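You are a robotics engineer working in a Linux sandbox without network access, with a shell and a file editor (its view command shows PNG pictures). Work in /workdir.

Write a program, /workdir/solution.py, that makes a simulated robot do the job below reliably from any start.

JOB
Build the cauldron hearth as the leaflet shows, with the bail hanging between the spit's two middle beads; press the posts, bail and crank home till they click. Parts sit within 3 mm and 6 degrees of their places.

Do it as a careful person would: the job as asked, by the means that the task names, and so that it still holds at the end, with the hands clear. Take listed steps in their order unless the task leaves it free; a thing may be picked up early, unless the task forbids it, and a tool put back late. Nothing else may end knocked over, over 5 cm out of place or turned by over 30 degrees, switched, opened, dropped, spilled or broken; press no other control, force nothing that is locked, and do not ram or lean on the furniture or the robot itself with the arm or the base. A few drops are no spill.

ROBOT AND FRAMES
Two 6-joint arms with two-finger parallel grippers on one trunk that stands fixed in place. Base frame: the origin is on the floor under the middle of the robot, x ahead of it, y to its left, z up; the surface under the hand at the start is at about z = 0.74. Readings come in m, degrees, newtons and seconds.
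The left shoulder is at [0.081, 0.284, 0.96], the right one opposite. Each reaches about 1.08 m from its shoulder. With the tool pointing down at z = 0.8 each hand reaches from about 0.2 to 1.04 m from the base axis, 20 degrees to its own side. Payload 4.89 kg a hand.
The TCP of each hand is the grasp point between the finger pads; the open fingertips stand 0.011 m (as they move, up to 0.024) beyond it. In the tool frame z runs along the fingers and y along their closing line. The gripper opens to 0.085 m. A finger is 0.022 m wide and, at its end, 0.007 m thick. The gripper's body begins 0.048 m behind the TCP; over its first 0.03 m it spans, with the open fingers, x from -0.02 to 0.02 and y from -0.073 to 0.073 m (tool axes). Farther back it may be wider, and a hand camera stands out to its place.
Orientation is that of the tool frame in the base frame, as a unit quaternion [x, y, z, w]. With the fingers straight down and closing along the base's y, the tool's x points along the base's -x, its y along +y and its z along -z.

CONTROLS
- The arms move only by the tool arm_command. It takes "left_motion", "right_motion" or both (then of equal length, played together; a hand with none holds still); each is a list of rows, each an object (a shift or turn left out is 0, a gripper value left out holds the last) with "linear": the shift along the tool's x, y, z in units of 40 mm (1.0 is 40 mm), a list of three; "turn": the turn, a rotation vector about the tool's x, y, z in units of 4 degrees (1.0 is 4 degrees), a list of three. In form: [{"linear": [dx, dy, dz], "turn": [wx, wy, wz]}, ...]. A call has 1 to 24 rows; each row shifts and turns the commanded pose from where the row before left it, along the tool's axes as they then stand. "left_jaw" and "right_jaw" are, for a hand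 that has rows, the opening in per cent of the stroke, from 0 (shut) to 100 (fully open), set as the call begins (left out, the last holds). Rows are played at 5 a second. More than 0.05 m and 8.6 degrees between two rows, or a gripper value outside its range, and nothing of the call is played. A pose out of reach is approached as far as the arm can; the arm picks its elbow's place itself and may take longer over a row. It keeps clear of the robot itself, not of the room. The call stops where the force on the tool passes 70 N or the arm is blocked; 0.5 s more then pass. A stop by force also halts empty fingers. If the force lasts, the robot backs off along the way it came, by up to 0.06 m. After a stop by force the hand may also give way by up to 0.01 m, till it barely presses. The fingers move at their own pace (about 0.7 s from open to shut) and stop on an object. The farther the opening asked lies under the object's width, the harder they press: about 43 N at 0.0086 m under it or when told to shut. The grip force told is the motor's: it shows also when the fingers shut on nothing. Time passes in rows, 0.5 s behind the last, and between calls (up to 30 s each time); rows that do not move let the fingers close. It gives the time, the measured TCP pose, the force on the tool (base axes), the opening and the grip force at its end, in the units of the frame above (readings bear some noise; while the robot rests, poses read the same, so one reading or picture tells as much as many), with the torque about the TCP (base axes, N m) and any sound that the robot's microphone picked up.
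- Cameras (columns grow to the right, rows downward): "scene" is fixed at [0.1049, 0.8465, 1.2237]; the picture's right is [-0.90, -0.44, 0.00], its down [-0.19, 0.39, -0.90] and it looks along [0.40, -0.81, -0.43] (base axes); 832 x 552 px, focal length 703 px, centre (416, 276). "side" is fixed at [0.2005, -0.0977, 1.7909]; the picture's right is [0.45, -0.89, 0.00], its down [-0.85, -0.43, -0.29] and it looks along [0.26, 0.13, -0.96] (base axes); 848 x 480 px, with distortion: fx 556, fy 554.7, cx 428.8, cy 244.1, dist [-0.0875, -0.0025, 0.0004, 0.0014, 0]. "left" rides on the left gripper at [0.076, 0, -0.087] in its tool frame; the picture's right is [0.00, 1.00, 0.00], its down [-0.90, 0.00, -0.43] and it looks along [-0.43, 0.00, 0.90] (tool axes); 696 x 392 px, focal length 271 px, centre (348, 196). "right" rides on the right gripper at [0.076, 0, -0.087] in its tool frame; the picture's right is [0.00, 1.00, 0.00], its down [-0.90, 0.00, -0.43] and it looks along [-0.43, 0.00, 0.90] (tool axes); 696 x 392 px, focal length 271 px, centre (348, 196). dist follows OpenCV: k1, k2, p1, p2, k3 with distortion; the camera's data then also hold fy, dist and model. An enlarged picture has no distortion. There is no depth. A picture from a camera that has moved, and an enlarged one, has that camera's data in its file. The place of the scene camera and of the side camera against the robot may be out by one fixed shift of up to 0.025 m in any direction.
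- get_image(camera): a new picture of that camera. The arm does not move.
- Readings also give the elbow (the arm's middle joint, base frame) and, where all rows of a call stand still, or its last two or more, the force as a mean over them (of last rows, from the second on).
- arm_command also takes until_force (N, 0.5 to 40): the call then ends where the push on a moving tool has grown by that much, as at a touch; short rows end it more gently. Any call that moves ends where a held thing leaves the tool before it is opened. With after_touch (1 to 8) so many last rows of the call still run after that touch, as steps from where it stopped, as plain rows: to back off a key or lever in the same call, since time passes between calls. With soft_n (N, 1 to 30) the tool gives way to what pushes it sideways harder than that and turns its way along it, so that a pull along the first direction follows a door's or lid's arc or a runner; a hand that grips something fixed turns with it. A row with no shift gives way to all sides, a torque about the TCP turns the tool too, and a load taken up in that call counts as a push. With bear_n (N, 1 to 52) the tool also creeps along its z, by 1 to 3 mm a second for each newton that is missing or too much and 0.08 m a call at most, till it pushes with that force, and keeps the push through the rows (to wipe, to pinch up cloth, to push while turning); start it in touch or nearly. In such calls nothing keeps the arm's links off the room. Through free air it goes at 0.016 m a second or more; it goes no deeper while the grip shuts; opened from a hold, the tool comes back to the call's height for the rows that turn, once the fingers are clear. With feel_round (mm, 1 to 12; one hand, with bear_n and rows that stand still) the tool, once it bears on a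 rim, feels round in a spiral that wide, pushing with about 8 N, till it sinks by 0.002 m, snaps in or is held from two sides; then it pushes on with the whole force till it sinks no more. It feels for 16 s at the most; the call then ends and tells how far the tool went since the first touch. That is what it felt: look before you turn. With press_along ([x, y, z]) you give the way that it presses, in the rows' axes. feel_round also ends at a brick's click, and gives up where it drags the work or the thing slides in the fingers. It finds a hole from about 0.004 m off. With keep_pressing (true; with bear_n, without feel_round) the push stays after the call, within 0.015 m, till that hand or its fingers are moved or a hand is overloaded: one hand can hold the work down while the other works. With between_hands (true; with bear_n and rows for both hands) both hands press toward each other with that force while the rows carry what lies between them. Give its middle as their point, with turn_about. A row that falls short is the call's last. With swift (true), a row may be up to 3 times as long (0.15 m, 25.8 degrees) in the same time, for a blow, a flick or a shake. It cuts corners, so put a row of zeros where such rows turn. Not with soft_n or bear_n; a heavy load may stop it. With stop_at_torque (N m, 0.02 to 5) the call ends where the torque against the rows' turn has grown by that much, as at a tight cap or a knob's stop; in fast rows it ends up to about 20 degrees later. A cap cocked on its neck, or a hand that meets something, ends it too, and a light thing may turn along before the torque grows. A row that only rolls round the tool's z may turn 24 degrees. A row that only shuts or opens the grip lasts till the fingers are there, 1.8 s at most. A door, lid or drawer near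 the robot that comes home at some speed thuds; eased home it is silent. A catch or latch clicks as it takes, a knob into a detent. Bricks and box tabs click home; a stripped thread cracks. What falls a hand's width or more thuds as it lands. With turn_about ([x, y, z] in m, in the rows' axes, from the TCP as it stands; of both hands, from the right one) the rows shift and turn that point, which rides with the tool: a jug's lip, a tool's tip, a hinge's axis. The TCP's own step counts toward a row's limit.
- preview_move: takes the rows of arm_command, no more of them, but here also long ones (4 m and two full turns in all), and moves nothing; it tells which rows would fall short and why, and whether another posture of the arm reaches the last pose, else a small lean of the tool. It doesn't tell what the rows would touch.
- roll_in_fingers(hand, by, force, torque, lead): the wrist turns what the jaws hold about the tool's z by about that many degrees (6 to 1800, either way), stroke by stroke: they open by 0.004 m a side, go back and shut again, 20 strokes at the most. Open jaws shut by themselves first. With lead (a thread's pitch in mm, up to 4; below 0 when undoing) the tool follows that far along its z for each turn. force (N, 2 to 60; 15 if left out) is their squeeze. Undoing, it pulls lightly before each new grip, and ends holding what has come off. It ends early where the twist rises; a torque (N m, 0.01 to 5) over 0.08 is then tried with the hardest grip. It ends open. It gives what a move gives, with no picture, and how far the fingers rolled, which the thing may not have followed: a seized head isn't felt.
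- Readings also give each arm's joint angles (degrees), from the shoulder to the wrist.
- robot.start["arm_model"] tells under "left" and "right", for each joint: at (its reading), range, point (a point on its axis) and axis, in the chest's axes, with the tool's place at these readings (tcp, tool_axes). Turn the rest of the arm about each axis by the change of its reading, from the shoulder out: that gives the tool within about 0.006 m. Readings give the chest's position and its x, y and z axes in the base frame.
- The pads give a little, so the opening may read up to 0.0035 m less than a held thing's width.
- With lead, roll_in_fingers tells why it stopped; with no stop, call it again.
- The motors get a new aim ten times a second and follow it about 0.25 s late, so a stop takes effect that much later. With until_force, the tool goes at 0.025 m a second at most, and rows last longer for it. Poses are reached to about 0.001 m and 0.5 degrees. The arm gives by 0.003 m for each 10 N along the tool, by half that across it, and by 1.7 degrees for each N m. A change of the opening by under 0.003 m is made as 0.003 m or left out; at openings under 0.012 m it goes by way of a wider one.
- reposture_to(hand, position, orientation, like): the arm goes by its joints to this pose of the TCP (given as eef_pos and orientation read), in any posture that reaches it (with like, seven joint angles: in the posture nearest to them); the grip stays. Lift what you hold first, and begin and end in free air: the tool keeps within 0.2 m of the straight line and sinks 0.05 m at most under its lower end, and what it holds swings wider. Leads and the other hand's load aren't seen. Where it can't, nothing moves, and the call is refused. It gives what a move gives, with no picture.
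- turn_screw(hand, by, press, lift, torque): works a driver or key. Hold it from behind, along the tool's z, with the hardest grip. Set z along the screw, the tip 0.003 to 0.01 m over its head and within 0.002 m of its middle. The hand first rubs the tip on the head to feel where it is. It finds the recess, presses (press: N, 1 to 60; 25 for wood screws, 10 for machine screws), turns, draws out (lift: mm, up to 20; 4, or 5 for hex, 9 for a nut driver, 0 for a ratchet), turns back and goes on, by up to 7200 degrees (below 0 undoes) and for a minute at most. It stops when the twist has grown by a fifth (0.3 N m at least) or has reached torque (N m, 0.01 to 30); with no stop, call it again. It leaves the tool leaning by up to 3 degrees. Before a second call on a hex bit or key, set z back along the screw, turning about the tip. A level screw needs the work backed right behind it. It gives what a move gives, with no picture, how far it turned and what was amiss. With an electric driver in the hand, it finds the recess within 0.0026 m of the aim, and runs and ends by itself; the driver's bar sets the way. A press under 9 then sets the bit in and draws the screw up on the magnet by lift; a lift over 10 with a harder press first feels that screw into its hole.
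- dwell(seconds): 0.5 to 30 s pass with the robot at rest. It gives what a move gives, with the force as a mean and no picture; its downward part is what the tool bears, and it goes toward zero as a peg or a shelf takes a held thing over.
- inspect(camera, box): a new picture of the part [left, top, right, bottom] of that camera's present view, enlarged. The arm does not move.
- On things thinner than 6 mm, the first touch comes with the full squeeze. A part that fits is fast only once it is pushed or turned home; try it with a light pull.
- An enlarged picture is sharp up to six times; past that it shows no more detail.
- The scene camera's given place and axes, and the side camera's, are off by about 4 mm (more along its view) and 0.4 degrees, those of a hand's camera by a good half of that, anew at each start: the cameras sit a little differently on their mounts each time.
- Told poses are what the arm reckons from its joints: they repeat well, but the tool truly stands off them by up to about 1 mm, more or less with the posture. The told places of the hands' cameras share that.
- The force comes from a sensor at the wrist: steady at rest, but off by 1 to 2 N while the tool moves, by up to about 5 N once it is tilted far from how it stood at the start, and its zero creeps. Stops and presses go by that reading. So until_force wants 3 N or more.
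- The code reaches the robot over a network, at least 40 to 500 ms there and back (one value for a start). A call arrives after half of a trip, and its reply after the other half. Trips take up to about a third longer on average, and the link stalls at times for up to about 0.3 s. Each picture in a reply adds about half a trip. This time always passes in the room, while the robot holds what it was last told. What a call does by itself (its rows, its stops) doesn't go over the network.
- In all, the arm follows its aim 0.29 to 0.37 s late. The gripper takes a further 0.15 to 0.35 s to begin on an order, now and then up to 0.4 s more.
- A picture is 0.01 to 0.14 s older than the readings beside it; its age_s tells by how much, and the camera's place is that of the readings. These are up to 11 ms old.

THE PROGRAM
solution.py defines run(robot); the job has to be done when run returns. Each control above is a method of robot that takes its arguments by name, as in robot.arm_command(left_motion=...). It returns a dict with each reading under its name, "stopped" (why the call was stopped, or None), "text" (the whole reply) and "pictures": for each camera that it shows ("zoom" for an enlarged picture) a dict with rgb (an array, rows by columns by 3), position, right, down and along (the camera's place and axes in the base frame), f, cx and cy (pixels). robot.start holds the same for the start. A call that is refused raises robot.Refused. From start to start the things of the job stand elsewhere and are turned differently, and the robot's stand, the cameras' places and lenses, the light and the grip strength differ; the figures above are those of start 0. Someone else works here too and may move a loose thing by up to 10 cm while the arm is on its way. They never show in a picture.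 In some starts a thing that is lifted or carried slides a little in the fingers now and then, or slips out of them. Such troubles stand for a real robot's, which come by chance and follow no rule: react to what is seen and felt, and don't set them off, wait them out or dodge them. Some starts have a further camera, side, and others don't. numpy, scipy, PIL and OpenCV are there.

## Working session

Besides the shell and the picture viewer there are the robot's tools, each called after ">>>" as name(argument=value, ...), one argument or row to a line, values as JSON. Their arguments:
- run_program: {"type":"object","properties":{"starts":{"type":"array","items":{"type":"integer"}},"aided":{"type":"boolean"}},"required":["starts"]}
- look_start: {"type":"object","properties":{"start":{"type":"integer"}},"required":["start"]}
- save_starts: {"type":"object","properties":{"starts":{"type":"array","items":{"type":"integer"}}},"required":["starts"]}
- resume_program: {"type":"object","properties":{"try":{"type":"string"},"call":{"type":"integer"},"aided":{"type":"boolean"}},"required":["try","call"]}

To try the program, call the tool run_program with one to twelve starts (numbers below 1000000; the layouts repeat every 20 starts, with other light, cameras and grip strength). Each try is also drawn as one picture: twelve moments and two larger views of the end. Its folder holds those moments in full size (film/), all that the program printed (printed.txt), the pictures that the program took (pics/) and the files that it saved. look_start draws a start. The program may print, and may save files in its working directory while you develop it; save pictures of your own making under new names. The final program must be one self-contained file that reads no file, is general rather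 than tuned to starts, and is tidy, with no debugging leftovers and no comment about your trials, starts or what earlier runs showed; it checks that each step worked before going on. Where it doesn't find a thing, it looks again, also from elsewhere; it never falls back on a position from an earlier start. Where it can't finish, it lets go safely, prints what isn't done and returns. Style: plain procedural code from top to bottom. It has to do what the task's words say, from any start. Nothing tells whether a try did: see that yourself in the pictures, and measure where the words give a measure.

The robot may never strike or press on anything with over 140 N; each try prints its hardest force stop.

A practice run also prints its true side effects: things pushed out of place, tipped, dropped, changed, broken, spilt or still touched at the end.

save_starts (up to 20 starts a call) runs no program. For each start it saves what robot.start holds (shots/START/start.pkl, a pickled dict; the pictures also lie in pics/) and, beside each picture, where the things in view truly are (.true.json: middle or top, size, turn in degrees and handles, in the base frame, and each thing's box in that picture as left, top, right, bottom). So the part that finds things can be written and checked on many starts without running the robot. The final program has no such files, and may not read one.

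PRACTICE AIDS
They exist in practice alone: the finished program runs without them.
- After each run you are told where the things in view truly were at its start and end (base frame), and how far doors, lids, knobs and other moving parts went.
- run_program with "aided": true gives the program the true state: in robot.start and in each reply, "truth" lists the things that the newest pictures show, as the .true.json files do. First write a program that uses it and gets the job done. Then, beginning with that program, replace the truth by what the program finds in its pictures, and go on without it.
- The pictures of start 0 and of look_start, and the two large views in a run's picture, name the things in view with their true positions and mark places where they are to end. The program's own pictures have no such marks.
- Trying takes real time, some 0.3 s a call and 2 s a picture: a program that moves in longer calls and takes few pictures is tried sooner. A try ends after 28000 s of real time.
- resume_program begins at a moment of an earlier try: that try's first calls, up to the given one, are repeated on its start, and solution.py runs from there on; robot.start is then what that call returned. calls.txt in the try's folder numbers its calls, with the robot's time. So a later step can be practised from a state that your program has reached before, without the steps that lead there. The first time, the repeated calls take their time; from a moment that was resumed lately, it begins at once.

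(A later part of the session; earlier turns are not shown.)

>>> run_program(
  starts=[187,400,421,443,472,493,514,538,559,567,595],
)

```text
start 187: the program ran to its end; ended at 1411 s after 586 calls; force stops 0; side effects: none; picture: runs/042_start187/film.png
truly, at the start (base frame, m): hearth base middle [0.431, -0.063, 0.757], turned -89.0 degrees; fire light middle [0.242, 0.301, 0.76], turned 91.0 degrees; hearth stone middle [0.467, 0.21, 0.753], turned -153.0 degrees; hearth stone middle [0.337, 0.237, 0.753], turned 86.0 degrees; hearth stone middle [0.269, 0.118, 0.753], turned -170.0 degrees; hearth stone middle [0.461, 0.111, 0.753], turned 159.0 degrees; hearth stone middle [0.282, 0.047, 0.753], turned -146.0 degrees; small pumpkin middle [0.547, 0.274, 0.758], turned 39.0 degrees; small pumpkin middle [0.388, 0.266, 0.758], turned -91.0 degrees; toy broom middle [0.501, 0.164, 0.792], turned -89.0 degrees; headstone middle [0.499, 0.229, 0.771], turned -89.0 degrees; lugged cauldron middle [0.384, -0.227, 0.769], turned 143.0 degrees; potion plug middle [0.248, -0.148, 0.77], turned -74.0 degrees; beaded spit middle [0.297, -0.078, 0.762], turned -179.0 degrees; big spit gear middle [0.294, -0.382, 0.751], turned -144.0 degrees; little spit gear middle [0.362, -0.418, 0.751], turned -95.0 degrees
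truly, at the end (base frame, m): hearth base middle [0.433, -0.064, 0.757], turned -89.0 degrees; fire light middle [0.433, -0.064, 0.773], turned 33.0 degrees; hearth stone middle [0.404, -0.044, 0.769], turned 173.0 degrees; hearth stone middle [0.337, 0.237, 0.753], turned 86.0 degrees; hearth stone middle [0.443, -0.03, 0.769], turned 153.0 degrees; hearth stone middle [0.469, -0.063, 0.769], turned 6.0 degrees; hearth stone middle [0.285, 0.104, 0.757], turned 155.0 degrees; small pumpkin middle [0.547, 0.274, 0.758], turned 39.0 degrees; small pumpkin middle [0.388, 0.266, 0.758], turned -91.0 degrees; toy broom middle [0.501, 0.164, 0.792], turned -89.0 degrees; headstone middle [0.499, 0.229, 0.771], turned -89.0 degrees; lugged cauldron middle [0.384, -0.227, 0.769], turned 143.0 degrees; potion plug middle [0.248, -0.148, 0.77], turned -74.0 degrees; beaded spit middle [0.297, -0.078, 0.762], turned -179.0 degrees; big spit gear middle [0.294, -0.383, 0.751], turned -144.0 degrees; little spit gear middle [0.362, -0.418, 0.751], turned -95.0 degrees
Trying again, as the stone is not to be made out in the fingers.
Trying again, as the right hand does not get to its place.
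Trying again, as the left hand does not get to its place.
Trying again, as the left hand does not get to its place.
Trying again, as the stone cannot be gripped.
Trying again, as the stone is not where it was.
Stopped, as there is no grip for the stone. Not done: stone, stone, headstone, broom, pumpkin, pumpkin, post, post, plug, bail, spit with the cauldron, big gear, little gear, crank.

start 400: the program ran to its end; ended at 2282 s after 1049 calls; force stops 0; side effects: none; picture: runs/042_start400/film.png
truly, at the start (base frame, m): hearth base middle [0.484, 0.038, 0.757], turned -88.0 degrees; fire light middle [0.488, 0.403, 0.762], turned 132.0 degrees; hearth stone middle [0.292, 0.185, 0.753], turned -89.0 degrees; hearth stone middle [0.366, 0.327, 0.753], turned 49.0 degrees; hearth stone middle [0.306, 0.344, 0.753], turned -4.0 degrees; hearth stone middle [0.434, 0.346, 0.753], turned 168.0 degrees; hearth stone middle [0.38, 0.215, 0.753], turned -162.0 degrees; small pumpkin middle [0.308, 0.388, 0.758], turned -127.0 degrees; small pumpkin middle [0.281, 0.233, 0.756], turned 43.0 degrees; toy broom middle [0.552, 0.265, 0.792], turned -88.0 degrees; headstone middle [0.55, 0.33, 0.771], turned -88.0 degrees; lugged cauldron middle [0.459, -0.138, 0.769], turned 2.0 degrees; potion plug middle [0.545, -0.296, 0.77], turned 156.0 degrees; beaded spit middle [0.349, 0.022, 0.762], turned -178.0 degrees; big spit gear middle [0.296, -0.225, 0.75], turned -141.0 degrees; little spit gear middle [0.3, -0.31, 0.749], turned -63.0 degrees
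truly, at the end (base frame, m): hearth base middle [0.483, 0.045, 0.757], turned -88.0 degrees; fire light middle [0.483, 0.046, 0.773], turned 128.0 degrees; hearth stone middle [0.493, 0.08, 0.769], turned -148.0 degrees; hearth stone middle [0.454, 0.066, 0.769], turned 70.0 degrees; hearth stone middle [0.495, 0.011, 0.769], turned 150.0 degrees; hearth stone middle [0.454, 0.024, 0.769], turned -151.0 degrees; hearth stone middle [0.519, 0.046, 0.769], turned -170.0 degrees; small pumpkin middle [0.439, -0.032, 0.774], turned -166.0 degrees; small pumpkin middle [0.435, 0.12, 0.774], turned 126.0 degrees; toy broom middle [0.527, 0.122, 0.808], turned -99.0 degrees; headstone middle [0.533, -0.025, 0.777], turned -88.0 degrees; lugged cauldron middle [0.483, 0.045, 0.828], turned 2.0 degrees; potion plug middle [0.483, 0.045, 0.84], turned -148.0 degrees; beaded spit middle [0.483, 0.034, 0.894], turned 175.0 degrees; big spit gear middle [0.485, -0.035, 0.893], turned 1.0 degrees; little spit gear middle [0.485, -0.045, 0.893], turned 1.0 degrees
Trying again, as the left hand was stopped: stopped in row 6 (left hand): the held thing left the tool; the commanded pose is now the measured one.
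Trying again, as the left hand was stopped: stopped in row 5 (left hand): the held thing left the tool; the commanded pose is now the measured one.
The hearth is built.

start 421: the program ran to its end; ended at 1543 s after 842 calls; force stops 0; side effects: none; picture: runs/042_start421/film.png
truly, at the start (base frame, m): hearth base middle [0.482, -0.022, 0.757], turned -88.0 degrees; fire light middle [0.605, 0.288, 0.762], turned -104.0 degrees; hearth stone middle [0.308, 0.312, 0.753], turned 152.0 degrees; hearth stone middle [0.52, 0.249, 0.753], turned 85.0 degrees; hearth stone middle [0.589, 0.238, 0.753], turned -179.0 degrees; hearth stone middle [0.346, 0.173, 0.753], turned 165.0 degrees; hearth stone middle [0.634, 0.221, 0.753], turned -163.0 degrees; small pumpkin middle [0.364, 0.113, 0.758], turned -10.0 degrees; small pumpkin middle [0.464, 0.134, 0.758], turned 56.0 degrees; toy broom middle [0.55, 0.206, 0.792], turned -88.0 degrees; headstone middle [0.548, 0.271, 0.771], turned -88.0 degrees; lugged cauldron middle [0.458, -0.197, 0.769], turned 2.0 degrees; potion plug middle [0.373, -0.262, 0.77], turned 62.0 degrees; beaded spit middle [0.348, -0.038, 0.762], turned -178.0 degrees; big spit gear middle [0.31, -0.182, 0.751], turned 178.0 degrees; little spit gear middle [0.471, -0.373, 0.751], turned -6.0 degrees
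truly, at the end (base frame, m): hearth base middle [0.482, -0.014, 0.757], turned -88.0 degrees; fire light middle [0.482, -0.014, 0.773], turned -129.0 degrees; hearth stone middle [0.494, -0.048, 0.769], turned -12.0 degrees; hearth stone middle [0.492, 0.02, 0.769], turned -4.0 degrees; hearth stone middle [0.453, 0.006, 0.769], turned 155.0 degrees; hearth stone middle [0.518, -0.013, 0.769], turned 164.0 degrees; hearth stone middle [0.454, -0.036, 0.769], turned -48.0 degrees; small pumpkin middle [0.439, -0.092, 0.774], turned -25.0 degrees; small pumpkin middle [0.434, 0.06, 0.774], turned 50.0 degrees; toy broom middle [0.526, 0.063, 0.808], turned -114.0 degrees; headstone middle [0.532, -0.084, 0.777], turned -88.0 degrees; lugged cauldron middle [0.482, -0.014, 0.828], turned 3.0 degrees; potion plug middle [0.482, -0.014, 0.84], turned 94.0 degrees; beaded spit middle [0.483, -0.026, 0.894], turned 4.0 degrees; big spit gear middle [0.485, -0.094, 0.893], turned 2.0 degrees; little spit gear middle [0.486, -0.105, 0.893], turned -178.0 degrees
The hearth is built.

start 443: the program ran to its end; ended at 1712 s after 843 calls; force stops 0; side effects: none; picture: runs/042_start443/film.png
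truly, at the start (base frame, m): hearth base middle [0.603, -0.16, 0.757], turned -90.0 degrees; fire light middle [0.534, 0.107, 0.762], turned -158.0 degrees; hearth stone middle [0.492, 0.169, 0.753], turned 143.0 degrees; hearth stone middle [0.624, -0.022, 0.753], turned 162.0 degrees; hearth stone middle [0.385, 0.179, 0.747], turned -172.0 degrees; hearth stone middle [0.731, 0.203, 0.752], turned -100.0 degrees; hearth stone middle [0.425, 0.055, 0.753], turned -29.0 degrees; small pumpkin middle [0.599, 0.165, 0.758], turned -170.0 degrees; small pumpkin middle [0.671, 0.205, 0.757], turned -119.0 degrees; toy broom middle [0.68, 0.065, 0.792], turned -90.0 degrees; headstone middle [0.68, 0.13, 0.771], turned -90.0 degrees; lugged cauldron middle [0.563, -0.321, 0.769], turned 90.0 degrees; potion plug middle [0.424, -0.249, 0.77], turned 179.0 degrees; beaded spit middle [0.468, -0.171, 0.762], turned 180.0 degrees; big spit gear middle [0.548, -0.522, 0.75], turned 94.0 degrees; little spit gear middle [0.436, -0.501, 0.751], turned 173.0 degrees
truly, at the end (base frame, m): hearth base middle [0.602, -0.156, 0.757], turned -90.0 degrees; fire light middle [0.602, -0.157, 0.773], turned -110.0 degrees; hearth stone middle [0.573, -0.136, 0.769], turned 154.0 degrees; hearth stone middle [0.638, -0.156, 0.769], turned 150.0 degrees; hearth stone middle [0.573, -0.178, 0.769], turned -110.0 degrees; hearth stone middle [0.613, -0.19, 0.769], turned 118.0 degrees; hearth stone middle [0.613, -0.123, 0.769], turned -127.0 degrees; small pumpkin middle [0.555, -0.081, 0.774], turned 177.0 degrees; small pumpkin middle [0.557, -0.232, 0.774], turned -160.0 degrees; toy broom middle [0.648, -0.08, 0.808], turned -111.0 degrees; headstone middle [0.65, -0.228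, 0.777], turned -90.0 degrees; lugged cauldron middle [0.601, -0.156, 0.828], turned -180.0 degrees; potion plug middle [0.6, -0.156, 0.84], turned -90.0 degrees; beaded spit middle [0.601, -0.167, 0.894], turned 165.0 degrees; big spit gear middle [0.602, -0.237, 0.893], turned -179.0 degrees; little spit gear middle [0.602, -0.247, 0.893], turned 0.0 degrees
Trying again, as the stone is not where it was.
The hearth is built.

start 472: the program ran to its end; ended at 1738 s after 844 calls; force stops 0; side effects: none; picture: runs/042_start472/film.png
truly, at the start (base frame, m): hearth base middle [0.595, -0.024, 0.757], turned -96.0 degrees; fire light middle [0.484, 0.174, 0.762], turned 74.0 degrees; hearth stone middle [0.516, 0.316, 0.753], turned -86.0 degrees; hearth stone middle [0.664, 0.156, 0.753], turned 7.0 degrees; hearth stone middle [0.502, 0.242, 0.753], turned -38.0 degrees; hearth stone middle [0.629, 0.103, 0.753], turned -118.0 degrees; hearth stone middle [0.559, 0.315, 0.753], turned -4.0 degrees; small pumpkin middle [0.596, 0.205, 0.758], turned 36.0 degrees; small pumpkin middle [0.737, 0.276, 0.758], turned 36.0 degrees; toy broom middle [0.693, 0.192, 0.792], turned -96.0 degrees; headstone middle [0.699, 0.256, 0.771], turned -96.0 degrees; lugged cauldron middle [0.56, -0.195, 0.769], turned 122.0 degrees; potion plug middle [0.457, -0.315, 0.77], turned 21.0 degrees; beaded spit middle [0.459, -0.022, 0.762], turned 174.0 degrees; big spit gear middle [0.639, -0.347, 0.751], turned -161.0 degrees; little spit gear middle [0.461, -0.378, 0.749], turned -17.0 degrees
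truly, at the end (base frame, m): hearth base middle [0.594, -0.027, 0.757], turned -95.0 degrees; fire light middle [0.595, -0.027, 0.773], turned 121.0 degrees; hearth stone middle [0.602, -0.062, 0.769], turned -140.0 degrees; hearth stone middle [0.608, 0.006, 0.769], turned -48.0 degrees; hearth stone middle [0.567, -0.003, 0.769], turned -15.0 degrees; hearth stone middle [0.63, -0.03, 0.769], turned -150.0 degrees; hearth stone middle [0.564, -0.045, 0.769], turned 35.0 degrees; small pumpkin middle [0.555, 0.053, 0.774], turned 18.0 degrees; small pumpkin middle [0.541, -0.098, 0.774], turned -28.0 degrees; toy broom middle [0.647, 0.044, 0.808], turned -122.0 degrees; headstone middle [0.635, -0.103, 0.777], turned -96.0 degrees; lugged cauldron middle [0.594, -0.025, 0.828], turned 174.0 degrees; potion plug middle [0.595, -0.025, 0.84], turned 87.0 degrees; beaded spit middle [0.593, -0.038, 0.894], turned 168.0 degrees; big spit gear middle [0.587, -0.107, 0.893], turned -5.0 degrees; little spit gear middle [0.586, -0.117, 0.893], turned -5.0 degrees
Trying again, as the stone is not where it was.
Trying again, as the left hand was stopped: stopped in row 6 (left hand): the held thing left the tool; the commanded pose is now the measured one.
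The hearth is built.

start 493: the program ran to its end; ended at 1736 s after 872 calls; force stops 0; side effects: none; picture: runs/042_start493/film.png
truly, at the start (base frame, m): hearth base middle [0.43, -0.007, 0.757], turned -90.0 degrees; fire light middle [0.33, 0.283, 0.762], turned 86.0 degrees; hearth stone middle [0.252, 0.347, 0.753], turned -70.0 degrees; hearth stone middle [0.243, 0.122, 0.753], turned 164.0 degrees; hearth stone middle [0.256, 0.207, 0.753], turned 164.0 degrees; hearth stone middle [0.44, 0.176, 0.753], turned 160.0 degrees; hearth stone middle [0.265, 0.28, 0.753], turned 132.0 degrees; small pumpkin middle [0.452, 0.325, 0.758], turned 5.0 degrees; small pumpkin middle [0.391, 0.306, 0.758], turned -60.0 degrees; toy broom middle [0.505, 0.218, 0.792], turned -90.0 degrees; headstone middle [0.505, 0.283, 0.771], turned -90.0 degrees; lugged cauldron middle [0.374, -0.19, 0.769], turned 165.0 degrees; potion plug middle [0.402, -0.403, 0.764], turned -35.0 degrees; beaded spit middle [0.295, -0.019, 0.762], turned 180.0 degrees; big spit gear middle [0.401, -0.329, 0.751], turned 157.0 degrees; little spit gear middle [0.244, -0.076, 0.751], turned -70.0 degrees
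truly, at the end (base frame, m): hearth base middle [0.429, -0.006, 0.757], turned -90.0 degrees; fire light middle [0.429, -0.005, 0.773], turned 105.0 degrees; hearth stone middle [0.44, -0.04, 0.769], turned 89.0 degrees; hearth stone middle [0.44, 0.029, 0.769], turned 70.0 degrees; hearth stone middle [0.4, 0.015, 0.769], turned -146.0 degrees; hearth stone middle [0.465, -0.006, 0.769], turned 134.0 degrees; hearth stone middle [0.399, -0.027, 0.769], turned -89.0 degrees; small pumpkin middle [0.382, -0.081, 0.774], turned -46.0 degrees; small pumpkin middle [0.383, 0.07, 0.774], turned -90.0 degrees; toy broom middle [0.475, 0.07, 0.808], turned -109.0 degrees; headstone middle [0.477, -0.078, 0.777], turned -90.0 degrees; lugged cauldron middle [0.429, -0.005, 0.828], turned 180.0 degrees; potion plug middle [0.429, -0.005, 0.84], turned 30.0 degrees; beaded spit middle [0.429, -0.017, 0.894], turned 0.0 degrees; big spit gear middle [0.428, -0.087, 0.893], turned 180.0 degrees; little spit gear middle [0.428, -0.097, 0.893], turned -1.0 degrees
Trying again, as the right hand was stopped: stopped in row 11 (right hand): the held thing left the tool; the commanded pose is now the measured one.
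The hearth is built.

start 514: the program ran to its end; ended at 1898 s after 966 calls; force stops 0; side effects: none; picture: runs/042_start514/film.png
truly, at the start (base frame, m): hearth base middle [0.442, 0.017, 0.757], turned -91.0 degrees; fire light middle [0.281, 0.335, 0.762], turned 0.0 degrees; hearth stone middle [0.27, 0.243, 0.753], turned 175.0 degrees; hearth stone middle [0.393, 0.351, 0.753], turned 153.0 degrees; hearth stone middle [0.606, 0.256, 0.753], turned 69.0 degrees; hearth stone middle [0.266, 0.207, 0.753], turned 10.0 degrees; hearth stone middle [0.264, 0.417, 0.747], turned -59.0 degrees; small pumpkin middle [0.439, 0.372, 0.758], turned 10.0 degrees; small pumpkin middle [0.416, 0.198, 0.758], turned 40.0 degrees; toy broom middle [0.521, 0.241, 0.792], turned -91.0 degrees; headstone middle [0.522, 0.306, 0.771], turned -91.0 degrees; lugged cauldron middle [0.395, -0.166, 0.769], turned -59.0 degrees; potion plug middle [0.319, -0.249, 0.77], turned -80.0 degrees; beaded spit middle [0.307, 0.008, 0.762], turned 179.0 degrees; big spit gear middle [0.279, -0.188, 0.751], turned -158.0 degrees; little spit gear middle [0.441, -0.251, 0.751], turned 71.0 degrees
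truly, at the end (base frame, m): hearth base middle [0.443, 0.019, 0.757], turned -92.0 degrees; fire light middle [0.444, 0.019, 0.773], turned 41.0 degrees; hearth stone middle [0.414, 0.041, 0.769], turned -152.0 degrees; hearth stone middle [0.414, -0.001, 0.769], turned -156.0 degrees; hearth stone middle [0.479, 0.018, 0.769], turned 134.0 degrees; hearth stone middle [0.456, 0.052, 0.769], turned -27.0 degrees; hearth stone middle [0.453, -0.015, 0.769], turned 81.0 degrees; small pumpkin middle [0.395, -0.055, 0.774], turned -47.0 degrees; small pumpkin middle [0.4, 0.096, 0.774], turned 28.0 degrees; toy broom middle [0.492, 0.093, 0.808], turned -110.0 degrees; headstone middle [0.489, -0.055, 0.777], turned -92.0 degrees; lugged cauldron middle [0.444, 0.018, 0.828], turned -2.0 degrees; potion plug middle [0.444, 0.018, 0.84], turned -32.0 degrees; beaded spit middle [0.443, 0.007, 0.894], turned 176.0 degrees; big spit gear middle [0.441, -0.062, 0.893], turned 179.0 degrees; little spit gear middle [0.441, -0.072, 0.893], turned 179.0 degrees
Trying again, as the light is not where it was.
Trying again, as the right hand was stopped: stopped in row 24 (right hand): the held thing left the tool; the commanded pose is now the measured one.
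Trying again, as the right hand was stopped: stopped in row 18 (right hand): the held thing left the tool; the commanded pose is now the measured one.
The hearth is built.

start 538: the program ran to its end; ended at 1377 s after 754 calls; force stops 0; side effects: none; picture: runs/042_start538/film.png
truly, at the start (base frame, m): hearth base middle [0.634, -0.032, 0.757], turned -87.0 degrees; fire light middle [0.555, 0.244, 0.762], turned -130.0 degrees; hearth stone middle [0.429, 0.263, 0.753], turned 119.0 degrees; hearth stone middle [0.626, 0.184, 0.753], turned -68.0 degrees; hearth stone middle [0.516, 0.154, 0.753], turned 176.0 degrees; hearth stone middle [0.731, 0.322, 0.753], turned 176.0 degrees; hearth stone middle [0.752, 0.251, 0.753], turned -67.0 degrees; small pumpkin middle [0.436, 0.193, 0.758], turned 96.0 degrees; small pumpkin middle [0.516, 0.302, 0.758], turned 174.0 degrees; toy broom middle [0.695, 0.197, 0.792], turned -87.0 degrees; headstone middle [0.691, 0.262, 0.771], turned -87.0 degrees; lugged cauldron middle [0.544, -0.231, 0.769], turned -55.0 degrees; potion plug middle [0.814, -0.292, 0.77], turned -168.0 degrees; beaded spit middle [0.5, -0.052, 0.762], turned -177.0 degrees; big spit gear middle [0.434, -0.041, 0.749], turned 53.0 degrees; little spit gear middle [0.645, -0.301, 0.751], turned -13.0 degrees
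truly, at the end (base frame, m): hearth base middle [0.634, -0.03, 0.757], turned -86.0 degrees; fire light middle [0.633, -0.03, 0.773], turned -92.0 degrees; hearth stone middle [0.606, -0.054, 0.769], turned 7.0 degrees; hearth stone middle [0.67, -0.028, 0.769], turned -72.0 degrees; hearth stone middle [0.643, 0.004, 0.769], turned 76.0 degrees; hearth stone middle [0.647, -0.064, 0.769], turned 180.0 degrees; hearth stone middle [0.603, -0.011, 0.769], turned -81.0 degrees; small pumpkin middle [0.583, 0.042, 0.774], turned 95.0 degrees; small pumpkin middle [0.593, -0.11, 0.774], turned 148.0 degrees; toy broom middle [0.674, 0.048, 0.808], turned -85.0 degrees; headstone middle [0.687, -0.099, 0.777], turned -86.0 degrees; lugged cauldron middle [0.633, -0.029, 0.828], turned 4.0 degrees; potion plug middle [0.633, -0.029, 0.84], turned -146.0 degrees; beaded spit middle [0.634, -0.041, 0.894], turned 175.0 degrees; big spit gear middle [0.639, -0.11, 0.893], turned -177.0 degrees; little spit gear middle [0.64, -0.121, 0.893], turned -177.0 degrees
The hearth is built.

start 559: the program ran to its end; ended at 1811 s after 821 calls; force stops 0; side effects: none; picture: runs/042_start559/film.png
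truly, at the start (base frame, m): hearth base middle [0.668, 0.038, 0.757], turned -92.0 degrees; fire light middle [0.682, 0.196, 0.762], turned 80.0 degrees; hearth stone middle [0.84, 0.316, 0.753], turned -90.0 degrees; hearth stone middle [0.486, 0.175, 0.753], turned 160.0 degrees; hearth stone middle [0.496, 0.228, 0.753], turned 85.0 degrees; hearth stone middle [0.58, 0.343, 0.753], turned 78.0 degrees; hearth stone middle [0.548, 0.387, 0.753], turned 10.0 degrees; small pumpkin middle [0.668, 0.405, 0.756], turned 118.0 degrees; small pumpkin middle [0.64, 0.354, 0.758], turned -3.0 degrees; toy broom middle [0.749, 0.261, 0.792], turned -92.0 degrees; headstone middle [0.751, 0.326, 0.771], turned -92.0 degrees; lugged cauldron middle [0.575, -0.141, 0.769], turned 141.0 degrees; potion plug middle [0.634, -0.333, 0.768], turned -14.0 degrees; beaded spit middle [0.533, 0.03, 0.762], turned 178.0 degrees; big spit gear middle [0.712, -0.283, 0.751], turned -24.0 degrees; little spit gear middle [0.773, -0.215, 0.751], turned -119.0 degrees
truly, at the end (base frame, m): hearth base middle [0.669, 0.042, 0.757], turned -92.0 degrees; fire light middle [0.669, 0.043, 0.773], turned 56.0 degrees; hearth stone middle [0.64, 0.022, 0.769], turned 171.0 degrees; hearth stone middle [0.705, 0.041, 0.769], turned 162.0 degrees; hearth stone middle [0.682, 0.076, 0.769], turned 167.0 degrees; hearth stone middle [0.641, 0.065, 0.769], turned -13.0 degrees; hearth stone middle [0.679, 0.008, 0.769], turned -32.0 degrees; small pumpkin middle [0.621, -0.032, 0.774], turned 57.0 degrees; small pumpkin middle [0.626, 0.12, 0.774], turned -28.0 degrees; toy broom middle [0.718, 0.116, 0.808], turned -121.0 degrees; headstone middle [0.715, -0.031, 0.777], turned -92.0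 degrees; lugged cauldron middle [0.669, 0.042, 0.828], turned 178.0 degrees; potion plug middle [0.669, 0.042, 0.84], turned 28.0 degrees; beaded spit middle [0.668, 0.031, 0.894], turned 175.0 degrees; big spit gear middle [0.666, -0.038, 0.893], turned 178.0 degrees; little spit gear middle [0.666, -0.049, 0.893], turned -2.0 degrees
The hearth is built.

start 567: the program ran to its end; ended at 1663 s after 855 calls; force stops 0; side effects: none; picture: runs/042_start567/film.png
truly, at the start (base frame, m): hearth base middle [0.431, -0.063, 0.757], turned -89.0 degrees; fire light middle [0.242, 0.301, 0.76], turned 91.0 degrees; hearth stone middle [0.467, 0.21, 0.753], turned -153.0 degrees; hearth stone middle [0.337, 0.237, 0.753], turned 86.0 degrees; hearth stone middle [0.269, 0.118, 0.753], turned -170.0 degrees; hearth stone middle [0.461, 0.111, 0.753], turned 159.0 degrees; hearth stone middle [0.282, 0.047, 0.753], turned -146.0 degrees; small pumpkin middle [0.547, 0.274, 0.758], turned 39.0 degrees; small pumpkin middle [0.388, 0.266, 0.758], turned -91.0 degrees; toy broom middle [0.501, 0.164, 0.792], turned -89.0 degrees; headstone middle [0.499, 0.229, 0.771], turned -89.0 degrees; lugged cauldron middle [0.384, -0.227, 0.769], turned 143.0 degrees; potion plug middle [0.248, -0.148, 0.77], turned -74.0 degrees; beaded spit middle [0.297, -0.078, 0.762], turned -179.0 degrees; big spit gear middle [0.294, -0.382, 0.751], turned -144.0 degrees; little spit gear middle [0.362, -0.418, 0.751], turned -95.0 degrees
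truly, at the end (base frame, m): hearth base middle [0.434, -0.063, 0.757], turned -89.0 degrees; fire light middle [0.434, -0.063, 0.773], turned 28.0 degrees; hearth stone middle [0.406, -0.085, 0.769], turned -115.0 degrees; hearth stone middle [0.445, -0.097, 0.769], turned -36.0 degrees; hearth stone middle [0.405, -0.042, 0.769], turned -108.0 degrees; hearth stone middle [0.47, -0.062, 0.769], turned 145.0 degrees; hearth stone middle [0.445, -0.029, 0.769], turned 135.0 degrees; small pumpkin middle [0.389, -0.14, 0.774], turned -59.0 degrees; small pumpkin middle [0.387, 0.012, 0.774], turned -115.0 degrees; toy broom middle [0.479, 0.013, 0.808], turned -109.0 degrees; headstone middle [0.483, -0.135, 0.777], turned -89.0 degrees; lugged cauldron middle [0.435, -0.063, 0.828], turned -179.0 degrees; potion plug middle [0.434, -0.063, 0.84], turned -89.0 degrees; beaded spit middle [0.435, -0.075, 0.894], turned 172.0 degrees; big spit gear middle [0.436, -0.145, 0.893], turned 0.0 degrees; little spit gear middle [0.436, -0.155, 0.893], turned 1.0 degrees
The hearth is built.

start 595: the program ran to its end; ended at 1646 s after 848 calls; force stops 0; side effects: none; picture: runs/042_start595/film.png
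truly, at the start (base frame, m): hearth base middle [0.52, -0.014, 0.757], turned -88.0 degrees; fire light middle [0.394, 0.175, 0.762], turned 118.0 degrees; hearth stone middle [0.626, 0.258, 0.753], turned -178.0 degrees; hearth stone middle [0.524, 0.177, 0.753], turned -131.0 degrees; hearth stone middle [0.494, 0.342, 0.753], turned 91.0 degrees; hearth stone middle [0.511, 0.121, 0.753], turned 134.0 degrees; hearth stone middle [0.384, 0.115, 0.753], turned 133.0 degrees; small pumpkin middle [0.354, 0.318, 0.758], turned 122.0 degrees; small pumpkin middle [0.538, 0.226, 0.758], turned 160.0 degrees; toy broom middle [0.587, 0.214, 0.792], turned -88.0 degrees; headstone middle [0.585, 0.278, 0.771], turned -88.0 degrees; lugged cauldron middle [0.466, -0.188, 0.769], turned 120.0 degrees; potion plug middle [0.342, -0.116, 0.77], turned -95.0 degrees; beaded spit middle [0.386, -0.031, 0.762], turned -178.0 degrees; big spit gear middle [0.41, -0.309, 0.751], turned -94.0 degrees; little spit gear middle [0.387, -0.188, 0.751], turned -101.0 degrees
truly, at the end (base frame, m): hearth base middle [0.522, -0.013, 0.757], turned -88.0 degrees; fire light middle [0.522, -0.013, 0.773], turned 158.0 degrees; hearth stone middle [0.494, -0.036, 0.769], turned -134.0 degrees; hearth stone middle [0.532, 0.021, 0.769], turned -75.0 degrees; hearth stone middle [0.535, -0.047, 0.769], turned -45.0 degrees; hearth stone middle [0.558, -0.012, 0.769], turned 85.0 degrees; hearth stone middle [0.493, 0.007, 0.769], turned 78.0 degrees; small pumpkin middle [0.479, -0.091, 0.774], turned 74.0 degrees; small pumpkin middle [0.474, 0.061, 0.774], turned 138.0 degrees; toy broom middle [0.566, 0.064, 0.808], turned -112.0 degrees; headstone middle [0.573, -0.084, 0.777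], turned -88.0 degrees; lugged cauldron middle [0.522, -0.012, 0.828], turned -178.0 degrees; potion plug middle [0.522, -0.012, 0.84], turned -29.0 degrees; beaded spit middle [0.522, -0.024, 0.894], turned 4.0 degrees; big spit gear middle [0.524, -0.093, 0.893], turned 2.0 degrees; little spit gear middle [0.525, -0.104, 0.893], turned 2.0 degrees
Trying again, as the left hand was stopped: stopped in row 4 (left hand): the held thing left the tool; the commanded pose is now the measured one.
The hearth is built.
```

```bash
cd /workdir; cmp solution.py dev/old/final_042.py && echo same; python3 - <<'E'
import glob,cv2,numpy as np
ims=[]
for s in [400,421,443,472,493,514,538,559,567,595]:
    fs=sorted(glob.glob(f'/workdir/runs/042_start{s}/pics/*_zoom.png'),key=lambda f:int(f.split('/')[-1].split('_')[0]))
    im=cv2.resize(cv2.imread(fs[-1]),(640,360),interpolation=cv2.INTER_AREA)
    im=(255*(im/255.)**0.8).astype(np.uint8)
    cv2.putText(im,str(s),(5,20),0,0.6,(255,0,0),2); ims.append(im)
fs=sorted(glob.glob('/workdir/runs/042_start187/pics/*_zoom.png'),key=lambda f:int(f.split('/')[-1].split('_')[0]))
for f in (fs[-14],fs[-13]):
    im=cv2.resize(cv2.imread(f),(640,360)); cv2.putText(im,'187',(5,20),0,0.6,(255,0,0),2); ims.append(im)
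cv2.imwrite('/tmp/ends.png',np.vstack([np.hstack(ims[i:i+3]) for i in range(0,len(ims),3)]))
E
```

```text
same
```

View /tmp/ends.png

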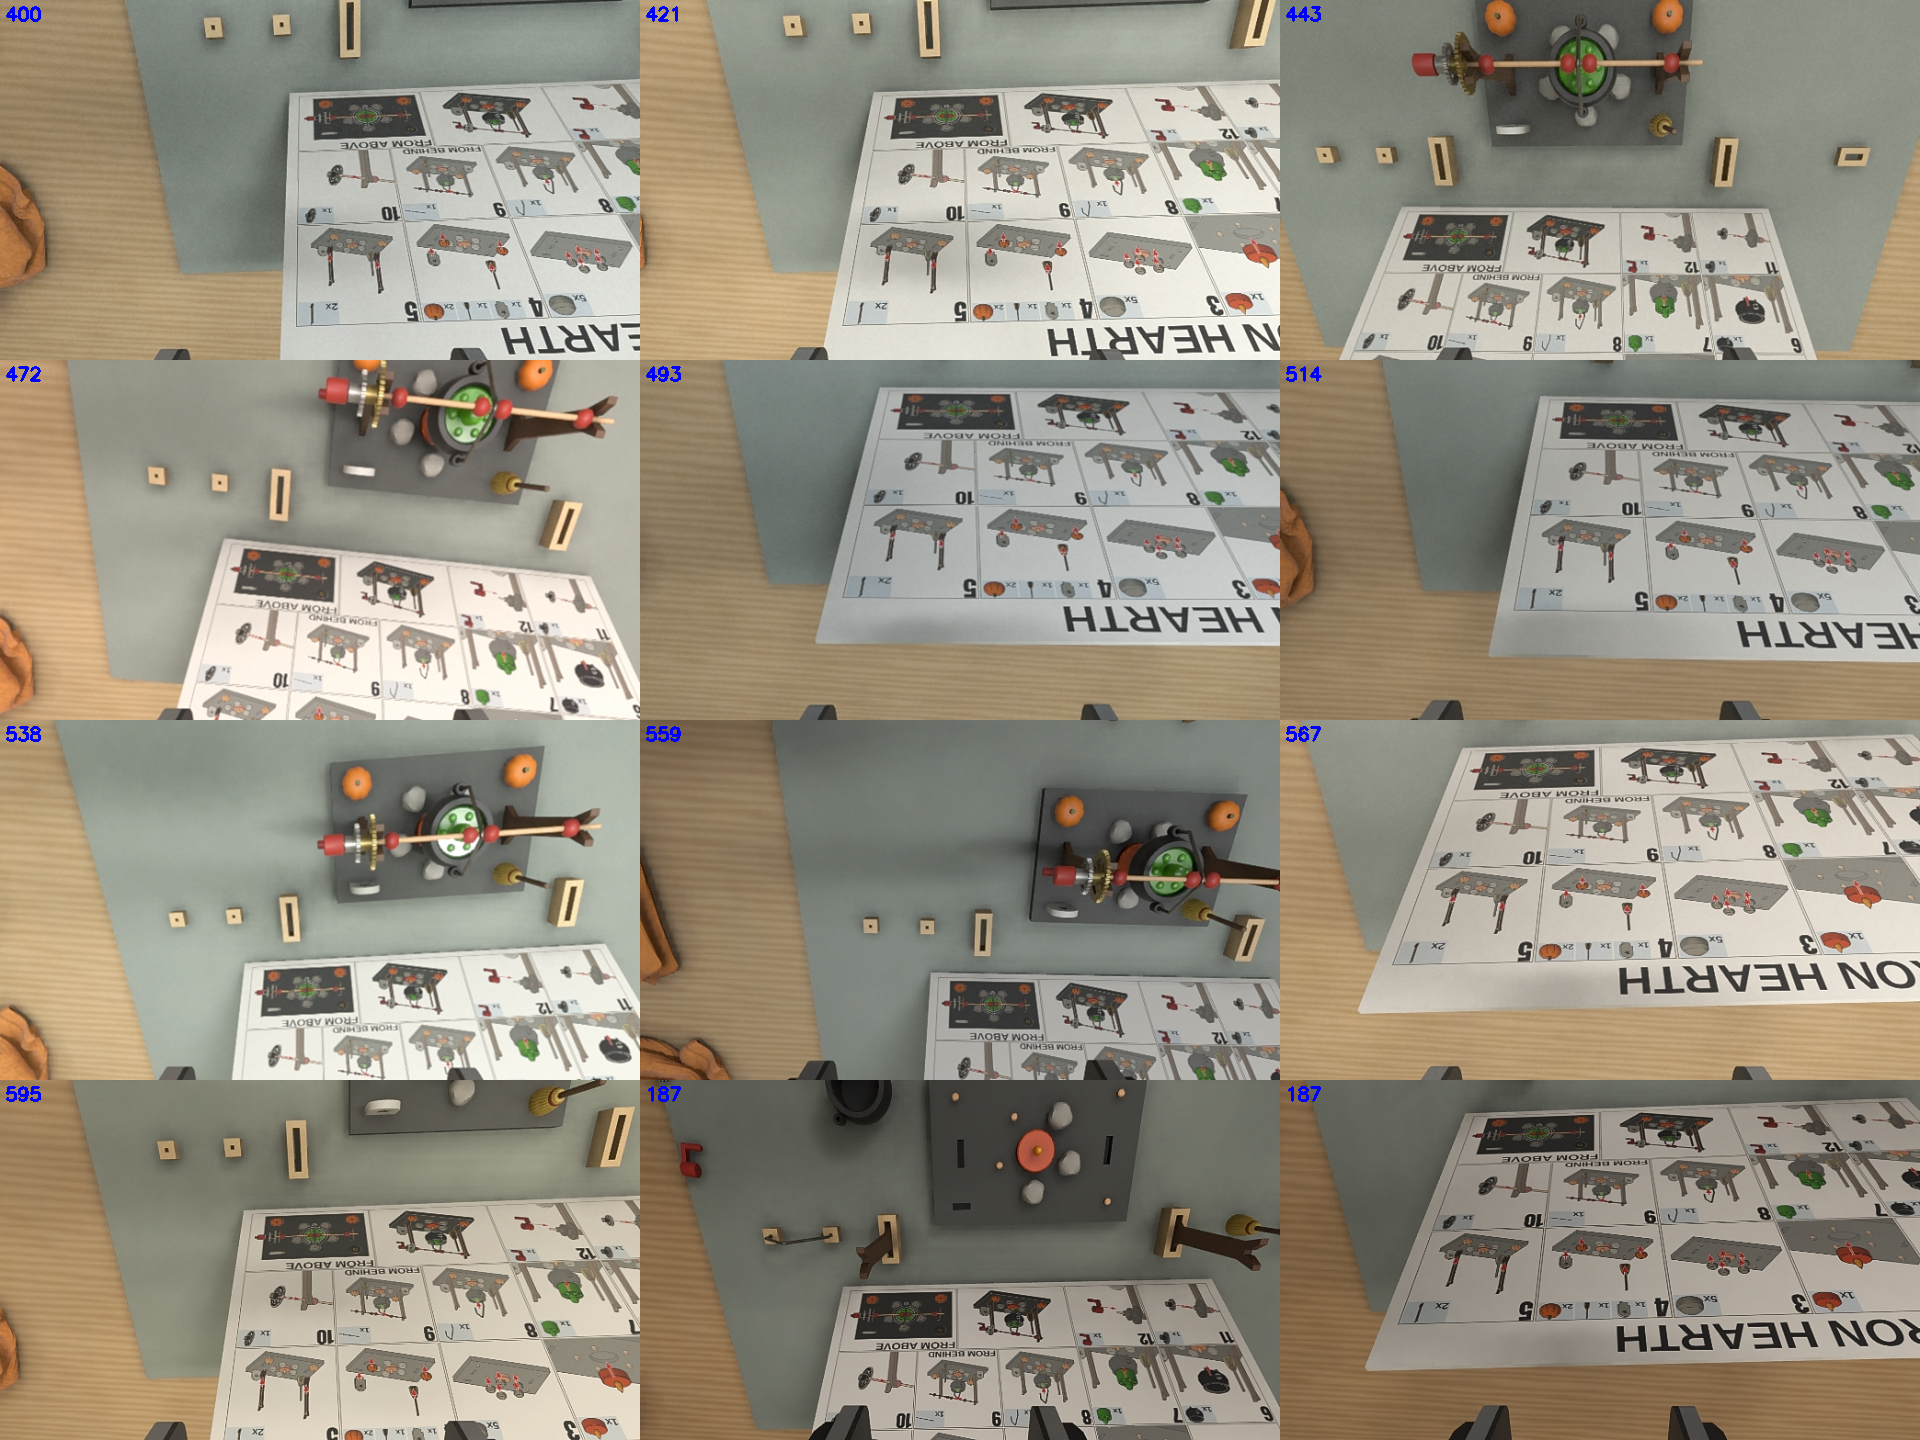

